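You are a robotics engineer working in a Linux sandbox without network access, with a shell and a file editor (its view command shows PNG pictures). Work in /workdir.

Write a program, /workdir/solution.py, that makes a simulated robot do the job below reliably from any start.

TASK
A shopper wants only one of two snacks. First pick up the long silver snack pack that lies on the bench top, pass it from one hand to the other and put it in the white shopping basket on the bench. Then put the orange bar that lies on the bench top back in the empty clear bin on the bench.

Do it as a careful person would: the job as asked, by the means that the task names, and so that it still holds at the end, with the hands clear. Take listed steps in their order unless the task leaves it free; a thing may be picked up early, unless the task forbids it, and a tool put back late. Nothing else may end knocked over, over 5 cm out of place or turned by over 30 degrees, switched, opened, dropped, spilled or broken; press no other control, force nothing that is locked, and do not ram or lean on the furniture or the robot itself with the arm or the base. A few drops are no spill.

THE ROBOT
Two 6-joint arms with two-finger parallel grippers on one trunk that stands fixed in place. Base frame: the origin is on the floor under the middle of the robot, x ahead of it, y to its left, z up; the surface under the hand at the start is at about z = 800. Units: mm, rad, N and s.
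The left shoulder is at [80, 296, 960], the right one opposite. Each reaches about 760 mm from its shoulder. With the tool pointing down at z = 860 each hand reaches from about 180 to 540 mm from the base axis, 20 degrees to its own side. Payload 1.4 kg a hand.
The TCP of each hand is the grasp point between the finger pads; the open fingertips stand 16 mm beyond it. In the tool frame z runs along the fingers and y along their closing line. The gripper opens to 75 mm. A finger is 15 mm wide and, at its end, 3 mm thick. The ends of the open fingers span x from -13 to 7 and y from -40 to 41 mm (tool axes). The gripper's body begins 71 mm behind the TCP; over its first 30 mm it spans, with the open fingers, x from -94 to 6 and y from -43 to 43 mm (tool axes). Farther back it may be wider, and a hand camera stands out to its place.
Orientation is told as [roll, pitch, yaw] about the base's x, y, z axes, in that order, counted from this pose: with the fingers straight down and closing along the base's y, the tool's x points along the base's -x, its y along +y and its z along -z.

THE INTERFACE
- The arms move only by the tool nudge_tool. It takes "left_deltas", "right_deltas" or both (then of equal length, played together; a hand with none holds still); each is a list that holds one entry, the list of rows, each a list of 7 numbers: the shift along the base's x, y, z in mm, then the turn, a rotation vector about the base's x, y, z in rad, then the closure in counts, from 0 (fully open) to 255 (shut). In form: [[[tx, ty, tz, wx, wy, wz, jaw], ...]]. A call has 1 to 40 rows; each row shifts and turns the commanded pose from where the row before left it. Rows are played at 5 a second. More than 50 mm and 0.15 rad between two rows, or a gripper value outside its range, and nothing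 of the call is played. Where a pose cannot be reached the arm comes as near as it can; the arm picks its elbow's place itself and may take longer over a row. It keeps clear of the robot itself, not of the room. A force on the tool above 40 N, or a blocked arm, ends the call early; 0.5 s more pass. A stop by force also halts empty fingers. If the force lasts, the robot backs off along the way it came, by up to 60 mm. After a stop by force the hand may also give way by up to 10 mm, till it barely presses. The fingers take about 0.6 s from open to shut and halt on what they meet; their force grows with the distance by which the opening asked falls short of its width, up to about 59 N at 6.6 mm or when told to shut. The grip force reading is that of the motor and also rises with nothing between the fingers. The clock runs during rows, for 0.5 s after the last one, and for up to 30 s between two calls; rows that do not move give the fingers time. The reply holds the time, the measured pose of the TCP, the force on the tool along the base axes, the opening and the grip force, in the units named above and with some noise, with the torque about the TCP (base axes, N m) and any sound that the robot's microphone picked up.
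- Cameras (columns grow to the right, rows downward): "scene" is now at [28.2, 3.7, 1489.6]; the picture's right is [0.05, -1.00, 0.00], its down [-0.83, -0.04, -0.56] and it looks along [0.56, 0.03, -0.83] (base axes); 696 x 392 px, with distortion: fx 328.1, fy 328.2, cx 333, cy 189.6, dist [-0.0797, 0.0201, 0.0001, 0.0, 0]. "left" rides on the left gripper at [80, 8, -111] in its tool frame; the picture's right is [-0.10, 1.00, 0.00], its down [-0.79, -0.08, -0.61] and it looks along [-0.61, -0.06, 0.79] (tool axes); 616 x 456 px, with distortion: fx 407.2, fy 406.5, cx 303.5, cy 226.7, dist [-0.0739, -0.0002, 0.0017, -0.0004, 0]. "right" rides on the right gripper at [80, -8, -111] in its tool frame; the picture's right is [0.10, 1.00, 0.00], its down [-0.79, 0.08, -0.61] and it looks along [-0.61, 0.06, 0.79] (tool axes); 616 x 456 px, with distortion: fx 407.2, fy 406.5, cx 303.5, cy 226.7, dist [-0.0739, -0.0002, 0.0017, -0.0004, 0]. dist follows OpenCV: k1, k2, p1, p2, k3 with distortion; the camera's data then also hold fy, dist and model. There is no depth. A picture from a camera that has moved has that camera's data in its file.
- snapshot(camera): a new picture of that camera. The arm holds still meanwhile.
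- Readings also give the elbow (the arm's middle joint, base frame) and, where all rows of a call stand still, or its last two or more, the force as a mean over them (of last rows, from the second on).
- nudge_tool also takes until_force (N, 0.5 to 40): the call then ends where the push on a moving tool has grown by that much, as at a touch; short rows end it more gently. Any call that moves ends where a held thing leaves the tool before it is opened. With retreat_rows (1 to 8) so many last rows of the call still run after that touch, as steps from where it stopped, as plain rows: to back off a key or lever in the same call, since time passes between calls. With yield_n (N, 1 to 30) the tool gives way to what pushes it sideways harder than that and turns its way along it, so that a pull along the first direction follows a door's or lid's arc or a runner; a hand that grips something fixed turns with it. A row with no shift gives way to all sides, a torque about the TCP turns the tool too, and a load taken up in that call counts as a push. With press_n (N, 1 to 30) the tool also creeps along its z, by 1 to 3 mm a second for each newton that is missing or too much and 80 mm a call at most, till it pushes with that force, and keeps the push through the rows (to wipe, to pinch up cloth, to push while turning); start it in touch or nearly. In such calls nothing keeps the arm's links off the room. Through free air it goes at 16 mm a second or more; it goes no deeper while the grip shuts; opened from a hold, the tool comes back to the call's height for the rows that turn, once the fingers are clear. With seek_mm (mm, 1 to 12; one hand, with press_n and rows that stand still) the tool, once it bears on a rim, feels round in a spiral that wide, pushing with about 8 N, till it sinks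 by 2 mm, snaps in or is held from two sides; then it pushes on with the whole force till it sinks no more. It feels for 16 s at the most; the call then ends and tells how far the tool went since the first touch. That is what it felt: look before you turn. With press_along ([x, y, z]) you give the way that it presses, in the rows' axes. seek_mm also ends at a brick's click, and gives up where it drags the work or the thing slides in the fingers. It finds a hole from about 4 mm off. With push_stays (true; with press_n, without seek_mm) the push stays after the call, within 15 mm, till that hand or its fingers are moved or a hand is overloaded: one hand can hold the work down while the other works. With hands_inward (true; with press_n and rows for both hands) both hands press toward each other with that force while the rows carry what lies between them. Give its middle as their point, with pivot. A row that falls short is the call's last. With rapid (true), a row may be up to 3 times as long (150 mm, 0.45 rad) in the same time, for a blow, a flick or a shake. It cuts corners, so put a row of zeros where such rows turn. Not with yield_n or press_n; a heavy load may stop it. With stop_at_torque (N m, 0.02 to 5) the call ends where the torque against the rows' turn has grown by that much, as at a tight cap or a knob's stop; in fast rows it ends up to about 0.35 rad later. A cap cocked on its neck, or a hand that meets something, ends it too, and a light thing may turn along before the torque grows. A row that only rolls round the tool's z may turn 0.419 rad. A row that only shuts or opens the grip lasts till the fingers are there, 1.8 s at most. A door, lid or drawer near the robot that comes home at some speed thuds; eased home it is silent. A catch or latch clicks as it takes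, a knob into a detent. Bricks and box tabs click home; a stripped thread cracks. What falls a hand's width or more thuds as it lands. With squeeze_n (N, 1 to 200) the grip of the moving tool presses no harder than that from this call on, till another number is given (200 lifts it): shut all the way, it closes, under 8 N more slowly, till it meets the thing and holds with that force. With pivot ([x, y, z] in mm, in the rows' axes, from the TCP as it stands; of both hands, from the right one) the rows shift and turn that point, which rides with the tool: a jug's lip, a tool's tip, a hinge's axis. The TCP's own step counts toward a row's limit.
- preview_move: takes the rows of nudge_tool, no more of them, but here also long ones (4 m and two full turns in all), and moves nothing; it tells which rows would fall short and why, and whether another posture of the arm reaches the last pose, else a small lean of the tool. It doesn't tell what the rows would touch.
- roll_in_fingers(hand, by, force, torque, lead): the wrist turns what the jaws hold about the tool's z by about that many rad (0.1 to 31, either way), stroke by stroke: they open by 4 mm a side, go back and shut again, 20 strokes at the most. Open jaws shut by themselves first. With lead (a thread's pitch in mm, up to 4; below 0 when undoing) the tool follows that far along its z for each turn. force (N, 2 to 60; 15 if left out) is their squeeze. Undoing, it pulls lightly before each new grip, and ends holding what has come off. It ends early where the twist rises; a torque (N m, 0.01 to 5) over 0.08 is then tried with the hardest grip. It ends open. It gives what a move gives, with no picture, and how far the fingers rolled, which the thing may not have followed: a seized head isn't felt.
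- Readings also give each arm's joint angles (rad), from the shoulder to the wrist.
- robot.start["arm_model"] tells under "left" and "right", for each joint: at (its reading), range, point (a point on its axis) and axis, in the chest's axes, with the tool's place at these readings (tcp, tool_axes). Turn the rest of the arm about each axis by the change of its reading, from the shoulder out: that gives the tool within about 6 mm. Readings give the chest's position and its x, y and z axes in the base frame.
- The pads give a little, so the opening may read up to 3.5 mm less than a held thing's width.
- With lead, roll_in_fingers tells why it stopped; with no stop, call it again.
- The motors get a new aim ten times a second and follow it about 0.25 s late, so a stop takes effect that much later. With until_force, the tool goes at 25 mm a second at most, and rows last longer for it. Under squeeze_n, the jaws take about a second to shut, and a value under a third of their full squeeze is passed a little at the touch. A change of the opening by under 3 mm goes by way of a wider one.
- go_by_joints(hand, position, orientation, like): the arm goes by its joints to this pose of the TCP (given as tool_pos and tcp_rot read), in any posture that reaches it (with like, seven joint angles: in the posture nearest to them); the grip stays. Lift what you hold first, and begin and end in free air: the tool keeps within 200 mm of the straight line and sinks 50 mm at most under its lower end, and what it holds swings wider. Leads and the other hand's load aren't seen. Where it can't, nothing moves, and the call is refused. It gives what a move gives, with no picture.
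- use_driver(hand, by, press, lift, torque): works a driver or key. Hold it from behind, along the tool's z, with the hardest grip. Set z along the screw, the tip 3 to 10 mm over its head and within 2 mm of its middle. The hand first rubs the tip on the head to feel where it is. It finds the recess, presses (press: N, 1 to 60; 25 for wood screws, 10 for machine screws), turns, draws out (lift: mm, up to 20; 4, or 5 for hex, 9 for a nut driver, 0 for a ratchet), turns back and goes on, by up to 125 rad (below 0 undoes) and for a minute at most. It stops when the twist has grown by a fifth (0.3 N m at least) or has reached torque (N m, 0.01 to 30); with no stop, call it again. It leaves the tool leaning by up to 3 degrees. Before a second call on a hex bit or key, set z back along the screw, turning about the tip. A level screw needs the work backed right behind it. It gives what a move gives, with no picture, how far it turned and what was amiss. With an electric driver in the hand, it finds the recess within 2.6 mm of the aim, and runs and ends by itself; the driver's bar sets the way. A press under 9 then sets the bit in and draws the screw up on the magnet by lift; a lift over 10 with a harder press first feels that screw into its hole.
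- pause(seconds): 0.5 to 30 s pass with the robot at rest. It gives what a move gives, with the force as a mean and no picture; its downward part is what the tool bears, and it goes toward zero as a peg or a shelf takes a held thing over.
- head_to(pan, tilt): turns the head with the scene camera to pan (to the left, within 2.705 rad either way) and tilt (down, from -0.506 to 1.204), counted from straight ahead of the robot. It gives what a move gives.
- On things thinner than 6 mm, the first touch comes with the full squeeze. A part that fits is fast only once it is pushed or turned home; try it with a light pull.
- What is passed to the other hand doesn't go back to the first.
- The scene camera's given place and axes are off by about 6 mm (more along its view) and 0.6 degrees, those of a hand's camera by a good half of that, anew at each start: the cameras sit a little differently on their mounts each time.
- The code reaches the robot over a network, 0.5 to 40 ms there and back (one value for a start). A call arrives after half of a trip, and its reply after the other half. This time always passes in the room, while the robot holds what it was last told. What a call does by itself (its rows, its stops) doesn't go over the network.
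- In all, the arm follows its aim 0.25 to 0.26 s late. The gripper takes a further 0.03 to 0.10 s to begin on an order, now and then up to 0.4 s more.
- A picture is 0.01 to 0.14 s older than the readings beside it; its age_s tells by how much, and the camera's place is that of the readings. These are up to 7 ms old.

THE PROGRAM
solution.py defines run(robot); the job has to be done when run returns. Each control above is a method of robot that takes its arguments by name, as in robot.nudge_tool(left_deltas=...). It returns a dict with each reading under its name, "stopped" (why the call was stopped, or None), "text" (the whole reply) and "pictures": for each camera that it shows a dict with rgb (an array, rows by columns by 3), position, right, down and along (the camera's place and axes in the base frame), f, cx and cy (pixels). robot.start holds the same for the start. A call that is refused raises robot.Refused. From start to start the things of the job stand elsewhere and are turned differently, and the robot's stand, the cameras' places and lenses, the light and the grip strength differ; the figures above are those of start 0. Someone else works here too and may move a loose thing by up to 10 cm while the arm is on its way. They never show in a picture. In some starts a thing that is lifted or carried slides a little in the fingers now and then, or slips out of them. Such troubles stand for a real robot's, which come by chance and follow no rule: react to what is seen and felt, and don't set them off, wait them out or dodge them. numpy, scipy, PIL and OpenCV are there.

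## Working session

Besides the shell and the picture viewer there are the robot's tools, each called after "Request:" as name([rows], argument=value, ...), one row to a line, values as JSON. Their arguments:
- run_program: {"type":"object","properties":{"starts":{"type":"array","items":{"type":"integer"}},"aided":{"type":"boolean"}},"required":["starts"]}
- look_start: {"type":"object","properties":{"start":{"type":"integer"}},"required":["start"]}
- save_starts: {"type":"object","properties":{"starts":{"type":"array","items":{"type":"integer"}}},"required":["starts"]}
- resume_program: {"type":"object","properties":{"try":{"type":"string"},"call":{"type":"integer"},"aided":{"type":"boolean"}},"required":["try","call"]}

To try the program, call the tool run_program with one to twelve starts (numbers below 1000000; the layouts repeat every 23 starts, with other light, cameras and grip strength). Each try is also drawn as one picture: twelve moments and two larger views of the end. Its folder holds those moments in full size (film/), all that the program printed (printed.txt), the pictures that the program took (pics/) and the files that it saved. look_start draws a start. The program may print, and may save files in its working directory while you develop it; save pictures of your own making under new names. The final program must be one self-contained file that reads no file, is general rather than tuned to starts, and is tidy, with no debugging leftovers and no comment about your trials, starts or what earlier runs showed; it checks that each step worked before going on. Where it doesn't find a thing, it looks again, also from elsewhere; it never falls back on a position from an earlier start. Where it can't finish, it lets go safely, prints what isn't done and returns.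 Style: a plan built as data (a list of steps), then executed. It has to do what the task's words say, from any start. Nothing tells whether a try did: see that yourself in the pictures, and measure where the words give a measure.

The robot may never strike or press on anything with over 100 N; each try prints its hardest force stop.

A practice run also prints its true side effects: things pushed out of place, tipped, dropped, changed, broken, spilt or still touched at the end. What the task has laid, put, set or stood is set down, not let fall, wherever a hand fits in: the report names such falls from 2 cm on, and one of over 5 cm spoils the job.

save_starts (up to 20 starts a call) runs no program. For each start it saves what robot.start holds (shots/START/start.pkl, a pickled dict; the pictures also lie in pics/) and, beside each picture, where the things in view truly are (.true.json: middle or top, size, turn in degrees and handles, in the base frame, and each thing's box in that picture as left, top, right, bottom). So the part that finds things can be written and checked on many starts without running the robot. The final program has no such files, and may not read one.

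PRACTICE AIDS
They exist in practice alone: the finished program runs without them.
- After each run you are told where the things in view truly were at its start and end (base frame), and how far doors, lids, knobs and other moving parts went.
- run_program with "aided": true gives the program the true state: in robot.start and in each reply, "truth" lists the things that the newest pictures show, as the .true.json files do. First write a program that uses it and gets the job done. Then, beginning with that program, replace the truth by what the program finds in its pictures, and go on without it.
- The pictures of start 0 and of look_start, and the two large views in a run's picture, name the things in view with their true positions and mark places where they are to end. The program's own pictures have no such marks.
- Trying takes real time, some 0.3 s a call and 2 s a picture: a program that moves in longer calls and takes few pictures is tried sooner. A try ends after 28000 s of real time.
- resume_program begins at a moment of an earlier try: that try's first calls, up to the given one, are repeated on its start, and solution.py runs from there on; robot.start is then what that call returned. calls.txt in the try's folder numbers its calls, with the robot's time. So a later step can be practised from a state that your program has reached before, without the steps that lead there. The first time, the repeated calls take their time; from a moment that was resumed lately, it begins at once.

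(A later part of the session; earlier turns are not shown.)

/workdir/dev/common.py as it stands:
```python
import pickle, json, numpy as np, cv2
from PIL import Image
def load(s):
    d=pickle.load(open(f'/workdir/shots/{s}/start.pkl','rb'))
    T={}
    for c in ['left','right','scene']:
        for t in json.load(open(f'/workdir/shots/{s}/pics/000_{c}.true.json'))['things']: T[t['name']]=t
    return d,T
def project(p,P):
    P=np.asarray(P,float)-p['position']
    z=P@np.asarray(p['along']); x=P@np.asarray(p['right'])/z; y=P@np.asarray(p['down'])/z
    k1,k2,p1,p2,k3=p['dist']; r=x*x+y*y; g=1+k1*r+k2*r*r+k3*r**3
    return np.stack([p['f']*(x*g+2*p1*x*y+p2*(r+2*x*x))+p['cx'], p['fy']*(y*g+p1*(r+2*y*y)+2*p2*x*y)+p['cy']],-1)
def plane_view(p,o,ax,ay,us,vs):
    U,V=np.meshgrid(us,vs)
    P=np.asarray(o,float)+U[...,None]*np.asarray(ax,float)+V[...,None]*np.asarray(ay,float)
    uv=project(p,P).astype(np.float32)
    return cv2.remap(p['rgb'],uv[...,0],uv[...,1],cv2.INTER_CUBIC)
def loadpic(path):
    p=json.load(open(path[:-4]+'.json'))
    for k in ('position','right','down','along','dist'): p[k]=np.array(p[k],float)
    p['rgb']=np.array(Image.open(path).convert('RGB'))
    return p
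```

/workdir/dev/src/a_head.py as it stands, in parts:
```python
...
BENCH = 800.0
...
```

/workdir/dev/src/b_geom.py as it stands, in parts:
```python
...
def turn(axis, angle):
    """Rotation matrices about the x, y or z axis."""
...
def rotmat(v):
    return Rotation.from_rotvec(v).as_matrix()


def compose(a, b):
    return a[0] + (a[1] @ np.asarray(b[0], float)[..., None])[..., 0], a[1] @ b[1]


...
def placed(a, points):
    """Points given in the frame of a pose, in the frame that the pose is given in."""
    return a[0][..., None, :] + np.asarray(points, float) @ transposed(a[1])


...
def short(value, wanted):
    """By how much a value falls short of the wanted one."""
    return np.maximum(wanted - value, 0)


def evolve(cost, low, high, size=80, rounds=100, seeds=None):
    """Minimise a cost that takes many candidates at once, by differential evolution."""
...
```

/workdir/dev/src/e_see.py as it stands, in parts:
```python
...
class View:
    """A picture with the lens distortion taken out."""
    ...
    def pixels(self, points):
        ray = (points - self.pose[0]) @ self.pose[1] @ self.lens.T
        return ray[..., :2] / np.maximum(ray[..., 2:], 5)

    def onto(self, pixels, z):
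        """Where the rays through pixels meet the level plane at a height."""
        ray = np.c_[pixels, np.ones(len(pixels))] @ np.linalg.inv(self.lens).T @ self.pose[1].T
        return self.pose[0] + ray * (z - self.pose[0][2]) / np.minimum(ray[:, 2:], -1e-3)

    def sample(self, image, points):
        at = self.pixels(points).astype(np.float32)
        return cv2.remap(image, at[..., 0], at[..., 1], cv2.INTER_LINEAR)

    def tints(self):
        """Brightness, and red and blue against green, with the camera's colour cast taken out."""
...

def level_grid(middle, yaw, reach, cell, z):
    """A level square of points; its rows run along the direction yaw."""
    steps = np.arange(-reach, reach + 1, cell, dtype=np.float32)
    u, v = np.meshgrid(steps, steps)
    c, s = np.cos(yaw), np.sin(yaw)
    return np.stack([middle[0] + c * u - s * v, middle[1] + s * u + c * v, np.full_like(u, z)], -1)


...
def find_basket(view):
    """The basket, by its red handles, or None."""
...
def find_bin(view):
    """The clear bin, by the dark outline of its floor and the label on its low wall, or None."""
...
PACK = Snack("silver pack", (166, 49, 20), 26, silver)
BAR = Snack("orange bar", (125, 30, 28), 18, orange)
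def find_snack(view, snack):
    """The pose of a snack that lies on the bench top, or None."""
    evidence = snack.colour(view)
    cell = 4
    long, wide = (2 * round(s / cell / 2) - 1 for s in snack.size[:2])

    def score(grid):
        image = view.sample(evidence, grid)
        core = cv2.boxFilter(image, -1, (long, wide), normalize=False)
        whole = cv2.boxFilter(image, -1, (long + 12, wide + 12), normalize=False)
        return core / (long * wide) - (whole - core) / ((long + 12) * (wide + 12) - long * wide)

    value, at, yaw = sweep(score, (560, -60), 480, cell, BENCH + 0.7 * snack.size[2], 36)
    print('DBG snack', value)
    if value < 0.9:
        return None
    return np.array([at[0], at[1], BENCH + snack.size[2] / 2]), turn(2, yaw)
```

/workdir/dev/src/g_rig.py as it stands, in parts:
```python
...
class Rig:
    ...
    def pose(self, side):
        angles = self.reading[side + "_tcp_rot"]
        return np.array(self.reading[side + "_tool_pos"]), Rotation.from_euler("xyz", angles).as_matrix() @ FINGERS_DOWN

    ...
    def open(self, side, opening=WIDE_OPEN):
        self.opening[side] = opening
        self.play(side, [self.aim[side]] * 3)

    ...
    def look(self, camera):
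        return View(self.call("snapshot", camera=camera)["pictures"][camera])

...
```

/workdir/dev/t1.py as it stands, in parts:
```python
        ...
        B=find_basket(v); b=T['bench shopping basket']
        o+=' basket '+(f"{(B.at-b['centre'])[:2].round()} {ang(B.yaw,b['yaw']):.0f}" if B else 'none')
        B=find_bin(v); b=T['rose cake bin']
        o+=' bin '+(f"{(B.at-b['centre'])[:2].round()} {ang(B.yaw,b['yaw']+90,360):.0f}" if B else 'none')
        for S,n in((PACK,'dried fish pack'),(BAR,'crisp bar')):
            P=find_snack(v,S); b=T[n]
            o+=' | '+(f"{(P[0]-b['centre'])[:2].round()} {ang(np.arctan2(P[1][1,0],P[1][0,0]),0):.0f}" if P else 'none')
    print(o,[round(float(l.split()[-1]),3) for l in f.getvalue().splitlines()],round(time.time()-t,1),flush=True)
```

Request:
run_program(starts=[17,1,6,37,20,34], aided=true)

```text
start 17: the program ran to its end; ended at 31 s after 21 calls; force stops 0; side effects: none; picture: runs/008_start17/film.png
truly, at the start (base frame, mm): dried fish pack middle [360.0, 0.0, 810.0], turned -90.0 degrees; bench shopping basket middle [515.0, 290.0, 935.0], turned 169.0 degrees; crisp bar middle [360.0, -220.0, 814.0], turned -90.0 degrees; rose cake bin middle [672.0, -188.0, 862.0], turned 83.0 degrees; right basket handle middle [309.0, 329.0, 1077.0], turned to -0.0 degrees (shut 0.0, open 120.0); calculator middle [350.0, -500.0, 810.0], turned -90.0 degrees; crackers key middle [592.0, -517.0, 880.0], slid to -0.0 (shut 0.0, open 3.0); tare key middle [592.0, -567.0, 880.0], slid to -0.0 (shut 0.0, open 3.0); second bench drawer middle [490.0, 204.0, 564.0], slid to 0.0 (shut 0.0, open 455.0); left basket handle middle [721.0, 251.0, 1077.0], turned to -0.0 degrees (shut 0.0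, open 120.0); price scale middle [761.0, -590.0, 992.0], turned -90.0 degrees
truly, at the end (base frame, mm): dried fish pack middle [360.0, 0.0, 810.0], turned -90.0 degrees; bench shopping basket middle [515.0, 290.0, 935.0], turned 169.0 degrees; crisp bar middle [360.0, -220.0, 814.0], turned -90.0 degrees; rose cake bin middle [672.0, -188.0, 862.0], turned 83.0 degrees; right basket handle middle [309.0, 329.0, 1077.0], turned to -0.0 degrees (shut 0.0, open 120.0); calculator middle [350.0, -500.0, 810.0], turned -90.0 degrees; bars key middle [592.0, -418.0, 880.0], slid to -0.0 (shut 0.0, open 3.0); right carton flap middle [435.0, 745.0, 1214.0], turned to 12.0 degrees (shut 0.0, open 270.0); bags key middle [592.0, -468.0, 880.0], slid to -0.0 (shut 0.0, open 3.0); crackers key middle [592.0, -517.0, 880.0], slid to -0.0 (shut 0.0, open 3.0); tare key middle [592.0, -567.0, 880.0], slid to -0.0 (shut 0.0, open 3.0); print key middle [592.0, -616.0, 880.0], slid to -0.0 (shut 0.0, open 3.0)
truly, parts that move: right basket handle turns from 0 (shut) to 120 (open) degrees: -0 at the start, -0 to -0 on the way, -0 at the end; crackers key slides from 0 (shut) to 3 (open) mm: -0 at the start, -0 to -0 on the way, -0 at the end; tare key slides from 0 (shut) to 3 (open) mm: -0 at the start, -0 to -0 on the way, -0 at the end; second bench drawer slides from 0 (shut) to 455 (open) mm: 0 at the start, 0 to 0 on the way, 0 at the end; left basket handle turns from 0 (shut) to 120 (open) degrees: -0 at the start, -0 to -0 on the way, -0 at the end; right carton flap turns from 0 (shut) to 270 (open) degrees: 12 at the start, 12 to 12 on the way, 12 at the end; bars key slides from 0 (shut) to 3 (open) mm: -0 at the start, -0 to -0 on the way, -0 at the end; bags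 key slides from 0 (shut) to 3 (open) mm: -0 at the start, -0 to -0 on the way, -0 at the end

start 1: the program ran to its end; ended at 20 s after 20 calls; force stops 0; side effects: none; picture: runs/008_start1/film.png
truly, at the start (base frame, mm): dried fish pack middle [410.0, -50.0, 810.0], turned -90.0 degrees; bench shopping basket middle [774.0, 279.0, 935.0], turned 34.0 degrees; crisp bar middle [410.0, -270.0, 814.0], turned -90.0 degrees; rose cake bin middle [771.0, -215.0, 862.0], turned -104.0 degrees; calculator middle [400.0, -550.0, 810.0], turned -90.0 degrees; left basket handle middle [601.0, 161.0, 1077.0], turned to -0.0 degrees (shut 0.0, open 120.0); second bench drawer middle [540.0, 154.0, 564.0], slid to 0.0 (shut 0.0, open 455.0)
truly, at the end (base frame, mm): dried fish pack middle [410.0, -50.0, 810.0], turned -90.0 degrees; bench shopping basket middle [774.0, 279.0, 935.0], turned 34.0 degrees; crisp bar middle [410.0, -270.0, 814.0], turned -90.0 degrees; rose cake bin middle [771.0, -215.0, 862.0], turned -104.0 degrees; calculator middle [400.0, -550.0, 810.0], turned -90.0 degrees; bars key middle [642.0, -468.0, 880.0], slid to -0.0 (shut 0.0, open 3.0); left basket handle middle [601.0, 161.0, 1077.0], turned to -0.0 degrees (shut 0.0, open 120.0); bags key middle [642.0, -518.0, 880.0], slid to -0.0 (shut 0.0, open 3.0); right carton flap middle [485.0, 695.0, 1214.0], turned to 12.0 degrees (shut 0.0, open 270.0); crackers key middle [642.0, -567.0, 880.0], slid to -0.0 (shut 0.0, open 3.0)
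truly, parts that move: left basket handle turns from 0 (shut) to 120 (open) degrees: -0 at the start, -0 to -0 on the way, -0 at the end; second bench drawer slides from 0 (shut) to 455 (open) mm: 0 at the start, 0 to 0 on the way, 0 at the end; right carton flap turns from 0 (shut) to 270 (open) degrees: 12 at the start, 12 to 12 on the way, 12 at the end; bars key slides from 0 (shut) to 3 (open) mm: -0 at the start, -0 to -0 on the way, -0 at the end; bags key slides from 0 (shut) to 3 (open) mm: -0 at the start, -0 to -0 on the way, -0 at the end; crackers key slides from 0 (shut) to 3 (open) mm: -0 at the start, -0 to -0 on the way, -0 at the end

start 6: the program ran to its end; ended at 19 s after 20 calls; force stops 0; side effects: none; picture: runs/008_start6/film.png
truly, at the start (base frame, mm): dried fish pack middle [460.0, 0.0, 810.0], turned -90.0 degrees; bench shopping basket middle [750.0, 271.0, 935.0], turned -15.0 degrees; crisp bar middle [460.0, -220.0, 814.0], turned -90.0 degrees; rose cake bin middle [787.0, -178.0, 862.0], turned -79.0 degrees; calculator middle [450.0, -500.0, 810.0], turned -90.0 degrees; left basket handle middle [548.0, 327.0, 1077.0], turned to -0.0 degrees (shut 0.0, open 120.0); top bench drawer middle [590.0, 204.0, 686.0], slid to 0.0 (shut 0.0, open 455.0); left bench cupboard door middle [399.0, -405.0, 457.0], turned to 0.0 degrees (shut 0.0, open 108.0); second bench drawer middle [590.0, 204.0, 564.0], slid to 0.0 (shut 0.0, open 455.0)
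truly, at the end (base frame, mm): dried fish pack middle [460.0, 0.0, 810.0], turned -90.0 degrees; bench shopping basket middle [750.0, 271.0, 935.0], turned -15.0 degrees; crisp bar middle [460.0, -220.0, 814.0], turned -90.0 degrees; rose cake bin middle [787.0, -178.0, 862.0], turned -79.0 degrees; calculator middle [450.0, -500.0, 810.0], turned -90.0 degrees; left basket handle middle [548.0, 327.0, 1077.0], turned to -0.0 degrees (shut 0.0, open 120.0)
truly, parts that move: left basket handle turns from 0 (shut) to 120 (open) degrees: -0 at the start, -0 to -0 on the way, -0 at the end; top bench drawer slides from 0 (shut) to 455 (open) mm: 0 at the start, 0 to 0 on the way, 0 at the end; left bench cupboard door turns from 0 (shut) to 108 (open) degrees: 0 at the start, 0 to 0 on the way, 0 at the end; second bench drawer slides from 0 (shut) to 455 (open) mm: 0 at the start, 0 to 0 on the way, 0 at the end

start 37: the program ran to its end; ended at 19 s after 20 calls; force stops 0; side effects: none; picture: runs/008_start37/film.png
truly, at the start (base frame, mm): dried fish pack middle [360.0, 0.0, 810.0], turned -90.0 degrees; bench shopping basket middle [676.0, 280.0, 935.0], turned 19.0 degrees; crisp bar middle [360.0, -220.0, 814.0], turned -90.0 degrees; rose cake bin middle [669.0, -170.0, 862.0], turned -90.0 degrees; calculator middle [350.0, -500.0, 810.0], turned -90.0 degrees; bags key middle [592.0, -468.0, 880.0], slid to -0.0 (shut 0.0, open 3.0); crackers key middle [592.0, -517.0, 880.0], slid to -0.0 (shut 0.0, open 3.0); left basket handle middle [477.0, 214.0, 1077.0], turned to -0.0 degrees (shut 0.0, open 120.0); right carton flap middle [435.0, 745.0, 1214.0], turned to 12.0 degrees (shut 0.0, open 270.0); price scale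 middle [761.0, -590.0, 992.0], turned -90.0 degrees
truly, at the end (base frame, mm): dried fish pack middle [360.0, 0.0, 810.0], turned -90.0 degrees; bench shopping basket middle [676.0, 280.0, 935.0], turned 19.0 degrees; crisp bar middle [360.0, -220.0, 814.0], turned -90.0 degrees; rose cake bin middle [669.0, -170.0, 862.0], turned -90.0 degrees; calculator middle [350.0, -500.0, 810.0], turned -90.0 degrees; left basket handle middle [477.0, 214.0, 1077.0], turned to -0.0 degrees (shut 0.0, open 120.0); bars key middle [592.0, -418.0, 880.0], slid to -0.0 (shut 0.0, open 3.0); bags key middle [592.0, -468.0, 880.0], slid to -0.0 (shut 0.0, open 3.0); crackers key middle [592.0, -517.0, 880.0], slid to -0.0 (shut 0.0, open 3.0); tare key middle [592.0, -567.0, 880.0], slid to -0.0 (shut 0.0, open 3.0); print key middle [592.0, -616.0, 880.0], slid to -0.0 (shut 0.0, open 3.0); right carton flap middle [435.0, 745.0, 1214.0], turned to 12.0 degrees (shut 0.0, open 270.0)
truly, parts that move: bags key slides from 0 (shut) to 3 (open) mm: -0 at the start, -0 to -0 on the way, -0 at the end; crackers key slides from 0 (shut) to 3 (open) mm: -0 at the start, -0 to -0 on the way, -0 at the end; left basket handle turns from 0 (shut) to 120 (open) degrees: -0 at the start, -0 to -0 on the way, -0 at the end; right carton flap turns from 0 (shut) to 270 (open) degrees: 12 at the start, 12 to 12 on the way, 12 at the end; tare key slides from 0 (shut) to 3 (open) mm: -0 at the start, -0 to -0 on the way, -0 at the end; bars key slides from 0 (shut) to 3 (open) mm: -0 at the start, -0 to -0 on the way, -0 at the end; print key slides from 0 (shut) to 3 (open) mm: -0 at the start, -0 to -0 on the way, -0 at the end

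start 20: the program ran to its end; ended at 19 s after 20 calls; force stops 0; side effects: none; picture: runs/008_start20/film.png
truly, at the start (base frame, mm): dried fish pack middle [410.0, -50.0, 810.0], turned -90.0 degrees; bench shopping basket middle [552.0, 238.0, 935.0], turned 90.0 degrees; crisp bar middle [410.0, -270.0, 814.0], turned -90.0 degrees; rose cake bin middle [768.0, -222.0, 862.0], turned 114.0 degrees; calculator middle [400.0, -550.0, 810.0], turned -90.0 degrees; bars key middle [642.0, -468.0, 880.0], slid to -0.0 (shut 0.0, open 3.0); right basket handle middle [551.0, 447.0, 1077.0], turned to -0.0 degrees (shut 0.0, open 120.0); bags key middle [642.0, -518.0, 880.0], slid to -0.0 (shut 0.0, open 3.0); right carton flap middle [485.0, 695.0, 1214.0], turned to 12.0 degrees (shut 0.0, open 270.0); left basket handle middle [553.0, 29.0, 1077.0], turned to -0.0 degrees (shut 0.0, open 120.0)
truly, at the end (base frame, mm): dried fish pack middle [410.0, -50.0, 810.0], turned -90.0 degrees; bench shopping basket middle [552.0, 238.0, 935.0], turned 90.0 degrees; crisp bar middle [410.0, -270.0, 814.0], turned -90.0 degrees; rose cake bin middle [768.0, -222.0, 862.0], turned 114.0 degrees; calculator middle [400.0, -550.0, 810.0], turned -90.0 degrees; right basket handle middle [551.0, 447.0, 1077.0], turned to -0.0 degrees (shut 0.0, open 120.0); bars key middle [642.0, -468.0, 880.0], slid to -0.0 (shut 0.0, open 3.0); right carton flap middle [485.0, 695.0, 1214.0], turned to 12.0 degrees (shut 0.0, open 270.0); bags key middle [642.0, -518.0, 880.0], slid to -0.0 (shut 0.0, open 3.0); crackers key middle [642.0, -567.0, 880.0], slid to -0.0 (shut 0.0, open 3.0)
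truly, parts that move: bars key slides from 0 (shut) to 3 (open) mm: -0 at the start, -0 to -0 on the way, -0 at the end; right basket handle turns from 0 (shut) to 120 (open) degrees: -0 at the start, -0 to -0 on the way, -0 at the end; bags key slides from 0 (shut) to 3 (open) mm: -0 at the start, -0 to -0 on the way, -0 at the end; right carton flap turns from 0 (shut) to 270 (open) degrees: 12 at the start, 12 to 12 on the way, 12 at the end; left basket handle turns from 0 (shut) to 120 (open) degrees: -0 at the start, -0 to -0 on the way, -0 at the end; crackers key slides from 0 (shut) to 3 (open) mm: -0 at the start, -0 to -0 on the way, -0 at the end

start 34: the program ran to its end; ended at 23 s after 20 calls; force stops 0; side effects: none; picture: runs/008_start34/film.png
truly, at the start (base frame, mm): dried fish pack middle [410.0, -100.0, 810.0], turned -90.0 degrees; bench shopping basket middle [729.0, 196.0, 935.0], turned 180.0 degrees; crisp bar middle [410.0, -320.0, 814.0], turned -90.0 degrees; rose cake bin middle [688.0, -318.0, 862.0], turned 91.0 degrees; right basket handle middle [520.0, 197.0, 1077.0], turned to -0.0 degrees (shut 0.0, open 120.0); calculator middle [400.0, -600.0, 810.0], turned -90.0 degrees; bars key middle [642.0, -518.0, 880.0], slid to -0.0 (shut 0.0, open 3.0); second bench drawer middle [540.0, 104.0, 564.0], slid to 0.0 (shut 0.0, open 455.0)
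truly, at the end (base frame, mm): dried fish pack middle [410.0, -100.0, 810.0], turned -90.0 degrees; bench shopping basket middle [729.0, 196.0, 935.0], turned 180.0 degrees; crisp bar middle [410.0, -320.0, 814.0], turned -90.0 degrees; rose cake bin middle [688.0, -318.0, 862.0], turned 91.0 degrees; calculator middle [400.0, -600.0, 810.0], turned -90.0 degrees; right basket handle middle [520.0, 197.0, 1077.0], turned to -0.0 degrees (shut 0.0, open 120.0); right carton flap middle [485.0, 645.0, 1214.0], turned to 12.0 degrees (shut 0.0, open 270.0); bars key middle [642.0, -518.0, 880.0], slid to -0.0 (shut 0.0, open 3.0); bags key middle [642.0, -568.0, 880.0], slid to -0.0 (shut 0.0, open 3.0)
truly, parts that move: right basket handle turns from 0 (shut) to 120 (open) degrees: -0 at the start, -0 to -0 on the way, -0 at the end; bars key slides from 0 (shut) to 3 (open) mm: -0 at the start, -0 to -0 on the way, -0 at the end; second bench drawer slides from 0 (shut) to 455 (open) mm: 0 at the start, 0 to 0 on the way, 0 at the end; right carton flap turns from 0 (shut) to 270 (open) degrees: 12 at the start, 12 to 12 on the way, 12 at the end; bags key slides from 0 (shut) to 3 (open) mm: -0 at the start, -0 to -0 on the way, -0 at the end
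```

```bash
cd /workdir/dev && python3 - <<'E'
s=open('src/e_see.py').read()
s=s.replace('''

def level_grid(''','''
    def bench(self):
        """Where the picture shows the pale, speckled bench top."""
        light, red, blue = self.tints()
        grey = np.log(cv2.GaussianBlur(self.rgb.mean(2), (0, 0), 0.6) + 25)
        # Speckles vary in every direction, edges and slats in one only.
        grain = np.sqrt(np.maximum(cv2.cornerMinEigenVal(np.clip(grey - cv2.medianBlur(grey, 5), -0.1, 0.1), 7), 0))
        plain = (light > 0.45) & (np.hypot(red, blue) < 0.1)
        return plain & (grain > 0.45 * np.percentile(grain[plain], 85))


def head_mount(views):
    """How the head camera truly sits on its mount: the pose that makes its views of the bench top agree."""
    cell = 2.0
    grid = level_grid((560, -200), 0, 560, cell, BENCH)
    spots = np.mgrid[16:len(grid) - 16:14, 16:len(grid) - 16:14].reshape(2, -1).T
    flats, usable = [], []
    for view in views:
        grey = np.log(view.sample(view.rgb.mean(2), grid) + 25)
        detail = cv2.GaussianBlur(grey, (0, 0), 1) - cv2.GaussianBlur(grey, (0, 0), 5)
        flats.append(np.clip(detail, -0.15, 0.15))
        usable.append(cv2.blur(view.sample(view.bench().astype(np.float32), grid), (31, 31))[tuple(spots.T)] > 0.85)
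    window = cv2.createHanningWindow((32, 32), cv2.CV_32F)
    pairs = []
    for i in range(len(views)):
        for j in range(i):
            first, second = [], []
            for row, column in spots[usable[i] & usable[j]]:
                patches = (flats[k][row - 16:row + 16, column - 16:column + 16].copy() for k in (i, j))
                shift, strength = cv2.phaseCorrelate(*patches, window)
                if strength > 0.3:
                    first.append(grid[row, column])
                    second.append(grid[row, column] + cell * np.array([*shift, 0]))
            if first:
                pairs.append((views[i], views[i].pixels(np.array(first)), views[j], views[j].pixels(np.array(second))))
    spread = np.array([6, 6, 9, 0.01, 0.01, 0.01])

    def mount(x):
        return x[:3] * spread[:3], rotmat(x[3:] * spread[3:])

    def misfit(x):
        gaps = [(a.onto(at_a, BENCH, mount(x)) - b.onto(at_b, BENCH, mount(x)))[:, :2].ravel() for a, at_a, b, at_b in pairs]
        return np.concatenate(gaps + [x])

    x = np.zeros(6)
    for scale in (4.0, 1.0):
        x = least_squares(misfit, x, loss="cauchy", f_scale=scale).x
    print('DBG mount', (x * spread * [1, 1, 1, 57, 57, 57]).round(1), len(misfit(x)) // 2, np.median(np.abs(misfit(x))).round(2))
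    return mount(x)


def level_grid(''',1)
s=s.replace('''    def onto(self, pixels, z):
        """Where the rays through pixels meet the level plane at a height."""
        ray = np.c_[pixels, np.ones(len(pixels))] @ np.linalg.inv(self.lens).T @ self.pose[1].T
        return self.pose[0] + ray * (z - self.pose[0][2]) / np.minimum(ray[:, 2:], -1e-3)
''','''    def onto(self, pixels, z, mount=None):
        """Where the rays through pixels meet the level plane at a height."""
        eye, axes = compose(self.pose, mount) if mount else self.pose
        ray = np.c_[pixels, np.ones(len(pixels))] @ np.linalg.inv(self.lens).T @ axes.T
        return eye + ray * (z - eye[2]) / np.minimum(ray[:, 2:], -1e-3)
''')
s=s.replace('''    evidence = snack.colour(view)
    cell = 4
''','''    evidence, bench = snack.colour(view), view.bench().astype(np.float32)
    cell = 4
''').replace('''        return core / (long * wide) - (whole - core) / ((long + 12) * (wide + 12) - long * wide)
''','''        around = cv2.blur(view.sample(bench, grid), (long + 20, wide + 30))
        return core / (long * wide) - (whole - core) / ((long + 12) * (wide + 12) - long * wide) - 5 * short(around, 0.4)
''')
open('src/e_see.py','w').write(s)
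E
cat > lib.py <<'E'
from common import *
import time,io,contextlib,glob,sys
exec(''.join(open(f).read() for f in sorted(glob.glob('/workdir/dev/src/*.py'))))
def ang(a,b,m=180): return (np.degrees(a)-b+m/2)%m-m/2
def report(v,T,what='bnpr'):
    f=io.StringIO(); o=''
    with contextlib.redirect_stdout(f):
        if 'b' in what:
            B=find_basket(v); b=T['bench shopping basket']
            o+=' basket '+(f"{(B.at-b['centre'])[:2].round()} {ang(B.yaw,b['yaw']):.0f}" if B else 'none')
        if 'n' in what:
            B=find_bin(v); b=T['rose cake bin']
            o+=' bin '+(f"{(B.at-b['centre'])[:2].round()} {ang(B.yaw,b['yaw']+90,360):.0f}" if B else 'none')
        for S,n,k in((PACK,'dried fish pack','p'),(BAR,'crisp bar','r')):
          if k in what:
            P=find_snack(v,S); b=T[n]
            o+=' | '+(f"{(P[0]-b['centre'])[:2].round()} {ang(np.arctan2(P[1][1,0],P[1][0,0]),0):.0f}" if P else 'none')
    return o+str([round(float(l.split()[-1]),3) for l in f.getvalue().splitlines()])
E
cat > t3.py <<'E'
from lib import *
ims=[]
for s in (17,1,6,37,20,34):
    d,T=load(s); fs=sorted(glob.glob(f'../runs/008_start{s}/pics/*scene.png'))[2:]
    V=[View(loadpic(f)) for f in fs]; t=time.time()
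    print(s,'raw',report(V[0],T))
    m=head_mount(V)
    for v in V: v.pose=compose(v.pose,m)
    print('  cal',report(V[0],T), report(V[4],T,'b'))
    v=V[0]; im=v.rgb.copy(); im[v.bench(),2]*=.4; ims.append(cv2.resize(im.astype(np.uint8),None,fx=.66,fy=.66,interpolation=cv2.INTER_AREA))
Image.fromarray(np.vstack([np.hstack(ims[:3]),np.hstack(ims[3:])])).save('o.png')
E
python3 t3.py
```

```text
17 raw  basket [-1. -1.] 1 bin [ 3. -7.] 1 | [-4. -4.] 0 | [-185.  578.] 75[0.087, 1.642, 1.452]
DBG mount [-5.9  1.1  7.4 -0.   0.1  0.4] 3897 0.44
  cal  basket [ 0. -1.] 0 bin [-1.  1.] 1 | [-4.  0.] 0 | [-184.  582.] 75[0.09, 1.663, 1.451]  basket [ 1. -1.] 0[]
1 raw  basket [-26.  -2.] 1 bin [-18.  15.] 0 | [-172.  534.] 80 | [-10.  18.] 0[0.07, 1.537, 1.752]
DBG mount [  6.1  -6.6 -14.5   0.2   0.2   0.2] 4401 0.43
  cal  basket [0. 0.] 0 bin [-1.  0.] 0 | [-165.  533.] 80 | [-197.  601.] 65[0.105, 1.516, 1.706]  basket [ 0. -0.] 0[]
6 raw  basket [26. 21.] -1 bin [32.  9.] -0 | [12. 12.] 0 | [-190.  618.] 60[0.049, 1.484, 1.729]
DBG mount [ 6.6  4.   5.7 -0.4  0.2 -0.3] 4322 0.41
  cal  basket [6. 4.] -0 bin [2. 3.] 1 | [0. 4.] 0 | [-202.  597.] 60[0.096, 1.484, 1.767]  basket [6. 2.] -0[]
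37 raw  basket [25. -3.] -0 bin [ 36. -20.] 0 | [ 16. -12.] 0 | [ 12. -16.] 0[0.049, 1.594, 1.398]
DBG mount [-4.6  7.6  5.4 -0.6 -0.6  0.1] 3814 0.4
  cal  basket [3. 1.] -1 bin [1. 0.] 0 | [0. 0.] 0 | [-4.  4.] 0[0.102, 1.593, 1.471]  basket [4. 1.] -1[]
20 raw  basket [ 7. 16.] 0 bin [ 6. 11.] 0 | [-165.  529.] 80 | [-192.  612.] 65[0.073, 1.311, 1.542]
DBG mount [ 4.6  2.9  2.2 -0.1  0.3  0.1] 3529 0.42
  cal  basket [1. 3.] 0 bin [-2. -1.] 0 | [-165.  533.] 80 | [-197.  601.] 65[0.076, 1.497, 1.694]  basket [1. 2.] 0[]
34 raw  basket [-11.  -1.] -0 bin [-10.   4.] 0 | [-171.  550.] 85 | [-200.  614.] 60[0.108, 1.478, 1.599]
DBG mount [ 5.  -0.1 -5.7  0.4 -0.1  0.1] 3616 0.38
  cal  basket [1. 0.] -0 bin [ 0. -0.] 0 | [-171.  550.] 85 | [-200.  614.] 60[0.107, 1.45, 1.751]  basket [ 1. -0.] -0[]
```

View /workdir/dev/o.png

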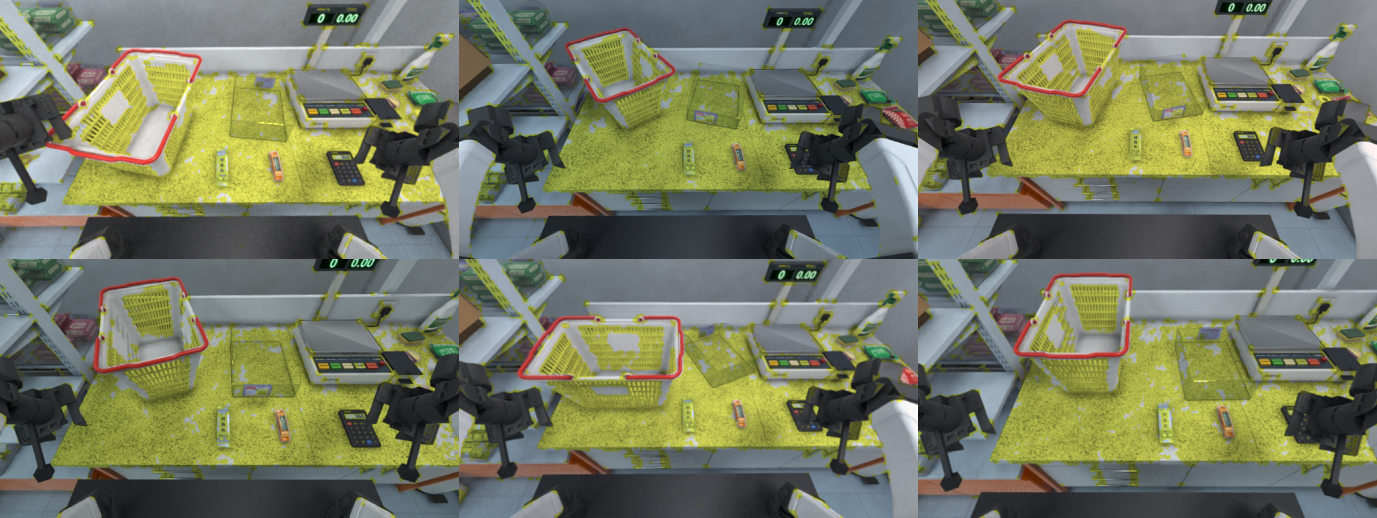

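```bash
cd /workdir/dev && python3 - <<'E'
s=open('src/e_see.py').read()
s=s.replace('''        around = cv2.blur(view.sample(bench, grid), (long + 20, wide + 30))
        return core / (long * wide) - (whole - core) / ((long + 12) * (wide + 12) - long * wide) - 5 * short(around, 0.4)
''','''        strip = cv2.blur(view.sample(bench, grid), (long + 8, 7))
        beside = np.minimum(np.roll(strip, wide // 2 + 7, 0), np.roll(strip, -(wide // 2 + 7), 0))
        return core / (long * wide) - (whole - core) / ((long + 12) * (wide + 12) - long * wide) - 3 * short(beside, 0.45)
''')
s+='''def outline_sums(view, snack, poses, running):
    """For each pose, the sum of an image over the snack's outline; `running` holds its running sums along the rows."""
    height, width = running.shape
    corners = view.pixels(placed(poses, snack.corners))
    top, bottom = (np.clip(v, 0, height - 1) for v in (corners[..., 1].min(1), corners[..., 1].max(1)))
    rows = np.linspace(top, bottom, 81, axis=1)[:, 1::2]
    a, b = corners[:, None, snack.edges[:, 0]], corners[:, None, snack.edges[:, 1]]
    share = (rows[..., None] - a[..., 1]) / (b[..., 1] - a[..., 1] + 1e-9)
    columns = np.clip(a[..., 0] + share * (b[..., 0] - a[..., 0]), 0, width - 1)
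    crossed = (share >= 0) & (share <= 1)
    left, right = np.where(crossed, columns, width - 1).min(2), np.where(crossed, columns, 0).max(2)
    rows, left, right = np.round(rows).astype(int), left.astype(int), np.maximum(left, right).astype(int)
    return (running[rows, right] - running[rows, left]).mean(1) * (bottom - top)


def fit_snack(view, snack, guess, spread):
    """The snack's pose from its outline in a hand camera's picture, or None.

    `spread` tells how far the guess may be off along and about the snack's own axes.
    """
    evidence = snack.colour(view)
    running = np.cumsum(evidence, 1)
    visible = np.cumsum(np.abs(evidence), 1)

    def pose(x):
        return compose(guess, (x[:, :3] * spread[:3], rotmat(x[:, 3:] * spread[3:])))

    area = max(outline_sums(view, snack, pose(np.zeros((1, 6))), visible)[0], 3000)
    x, _ = evolve(lambda x: (x ** 2).sum(1) - 120 * outline_sums(view, snack, pose(x), running) / area,
                  np.full(6, -3.5), np.full(6, 3.5), 60, 50, np.random.default_rng(0).normal(size=(400, 6)))
    found = pose(x[None])
    seen = outline_sums(view, snack, found, visible)[0]
    match = outline_sums(view, snack, found, running)[0] / max(seen, 1)
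    print('DBG fit', (x * spread).round(2), round(seen), round(area), round(match, 2))
    debug_fit(view, snack, evidence, guess, (found[0][0], found[1][0]))  # DBG
    return (found[0][0], found[1][0]) if match > 0.55 and seen > 0.4 * area else None


'''
open('src/e_see.py','w').write(s)
E
cat > dbg.py <<'E'

FITS=[]
def debug_fit(view,snack,ev,guess,found):
    im=view.rgb.astype(np.uint8).copy(); e=np.repeat(((ev+1)*127).astype(np.uint8)[...,None],3,2).copy()
    for I in(im,e):
        for p,c in((guess,(255,255,0)),(found,(255,0,0))):
            cv2.polylines(I,[cv2.convexHull(view.pixels(placed(p,snack.corners)).astype(np.int32))],True,c,2)
    FITS.append(cv2.resize(np.hstack([im,e]),None,fx=.5,fy=.5,interpolation=cv2.INTER_AREA))
    if SAVE: cv2.imwrite(f'fit{len(FITS):02d}.png',FITS[-1][...,::-1])
SAVE=True
E
cat >> lib.py <<'E'
exec(open('/workdir/dev/dbg.py').read()); SAVE=False
def sheet(ims,n=3,k=.75):
    ims=[cv2.resize(i,None,fx=k,fy=k,interpolation=cv2.INTER_AREA) for i in ims]
    while len(ims)%n: ims.append(ims[0]*0)
    Image.fromarray(np.vstack([np.hstack(ims[i:i+n]) for i in range(0,len(ims),n)])).save('/workdir/dev/o.png')
E
cat > t4.py <<'E'
from lib import *
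D='../runs/005_start3/pics/'
sp=np.array([12,12,6,.06,.06,.1])
for f in('005_right','008_right'):
    fit_snack(View(loadpic(D+f+'.png')),PACK,(np.array([360.,0,810]),np.eye(3)),sp)
fit_snack(View(loadpic(D+'015_right.png')),PACK,(np.array([360.,0,898]),np.eye(3)),np.array([10,3,4,.05,.2,.03]))
for f in('018_right','021_left','025_left','034_left'):
    fit_snack(View(loadpic(D+f+'.png')),PACK,(np.array([405.,-65,970]),turn(2,np.radians(115))),np.array([12,12,12,.07,.07,.07]))
n=0
for s in range(40):
    d,T=load(s); c=np.array(T['crisp bar']['centre'])
    if s in(1,7,11,15,22,30,38,4): fit_snack(View(d['pictures']['right']),BAR,(c,np.eye(3)),sp)
sheet(FITS)
bad=0
for s in range(40):
    d,T=load(s); print(s,report(View(d['pictures']['scene']),T,'pr'),end=' ' if s%2==0 else '\n')
E
python3 t4.py
```

```text
DBG fit [-1.32  1.02  3.33 -0.    0.01 -0.05] 17496 16795 1.0
DBG fit [-0.21  1.23  2.46  0.02  0.02 -0.05] 29257 28490 0.99
DBG fit [ 2.8   3.23  1.37  0.01  0.04 -0.04] 28549 31356 0.98
DBG fit [-2.09  3.37 16.68 -0.04 -0.2  -0.08] 32834 27103 0.92
DBG fit [-19.96  -0.55   4.68  -0.03   0.02   0.14] 2469 3945 0.8
DBG fit [-3.04 -3.68  4.66 -0.08  0.02  0.06] 7411 8685 0.85
DBG fit [-3.77 -5.22  7.68  0.06 -0.04  0.02] 8872 9011 0.91
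DBG fit [-1.26 -5.06  2.51  0.02 -0.    0.02] 15286 14837 0.98
DBG fit [ 3.02  0.34  1.39 -0.02  0.06  0.07] 14713 15298 0.59
DBG fit [-5.91  1.73  3.4  -0.01  0.04 -0.04] 10339 9925 0.62
DBG fit [-1.16 -0.24  7.71 -0.01  0.05 -0.03] 15880 15177 0.61
DBG fit [-3.23  5.08  4.86  0.02  0.05  0.02] 9964 9824 0.63
DBG fit [ 3.21 -2.33 15.59 -0.02 -0.08 -0.03] 7330 6554 0.94
DBG fit [-4.66 -2.8   0.91 -0.01  0.05 -0.04] 9903 9806 0.67
DBG fit [-3.97 -4.17  4.01 -0.    0.03  0.  ] 10198 9834 0.57
0  | [0. 4.] 0 | [0. 4.] 0[1.727, 1.811] 1  | [-10.  10.] 0 | [-10.  18.] 0[1.517, 1.615]
2  | [-4. 12.] 0 | [-4. 12.] 0[1.613, 1.814] 3  | [-8.  4.] 0 | [-8.  0.] 0[1.597, 1.799]
4  | [ 563. -229.] -20 | [-195.  604.] 55[1.13, 1.758] 5  | [-10.   6.] 0 | [-14.  10.] 0[1.209, 1.758]
6  | [ 8. 12.] 0 | [ 4. 12.] 0[1.226, 1.412] 7  | [-4.  0.] 0 | none[1.182, 0.874]
8  | [6. 6.] 0 | [2. 6.] 0[1.507, 1.54] 9  | [-10.  -2.] 0 | [-10.  -6.] 0[1.497, 1.713]
10  | [-18.  -6.] 0 | [-22.  -2.] 0[1.249, 1.672] 11  | [ 521. -301.] -25 | [-198.  618.] 60[1.112, 1.668]
12  | [6. 2.] 0 | [-199.  598.] 65[1.264, 1.582] 13  | [ 0. 12.] 0 | [ 0. 16.] 0[1.327, 1.801]
14  | [-4.  4.] 0 | [0. 4.] 0[1.664, 1.577] 15  | [0. 0.] 0 | [-205.  628.] 45[1.177, 1.106]
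16  | [2. 6.] 0 | [-2. 10.] 0[1.544, 1.595] 17  | [ 0. -8.] 0 | [ 0. -8.] 0[1.282, 1.757]
18  | [ 2. 16.] 0 | [-2. 12.] 0[1.631, 1.515] 19  | [-10.   2.] 0 | [-14.   6.] 0[1.707, 1.531]
20  | [ 613. -149.] -10 | [-2. 14.] 0[1.124, 1.46] 21  | [-6.  2.] 0 | [-6.  6.] 0[1.502, 1.756]
22  | [-2.  6.] 0 | [-8.  4.] 5[1.183, 1.108] 23  | [0. 0.] 0 | [-4.  0.] 0[1.653, 1.801]
24  | [-14.   6.] 0 | [-14.  10.] 0[1.58, 1.59] 25  | [0. 0.] 0 | [0. 0.] 0[1.733, 1.8]
26  | [8. 0.] 0 | [ 5. -4.] -5[1.521, 1.555] 27  | [-6.  0.] 0 | [-9.  1.] -5[1.361, 1.656]
28  | [-2.  2.] 0 | [-6.  2.] 0[1.362, 1.59] 29  | [-8.  4.] 0 | [-8.  4.] 0[1.509, 1.355]
30  | [-8.  4.] 0 | [-211.  630.] 50[1.443, 1.352] 31  | [-6. 10.] 0 | [-6. 14.] 0[1.68, 1.524]
32  | [-159.  553.] 75 | [6. 2.] 0[1.231, 1.715] 33  | [-168.  535.] 75 | [ 2. -6.] 0[0.983, 1.704]
34  | [-10.   4.] 0 | [-10.  12.] 0[1.195, 1.542] 35  | [10.  2.] 0 | [2. 2.] 0[0.947, 1.473]
36  | [0. 0.] 0 | [-4.  0.] 0[1.195, 1.798] 37  | [16. -8.] 0 | [ 16. -12.] 0[1.468, 1.548]
38  | [ 8. -4.] 0 | [-189.  628.] 55[1.14, 1.079] 39  | [-6.  2.] 0 | [-14.   2.] 0[1.383, 1.481]
```

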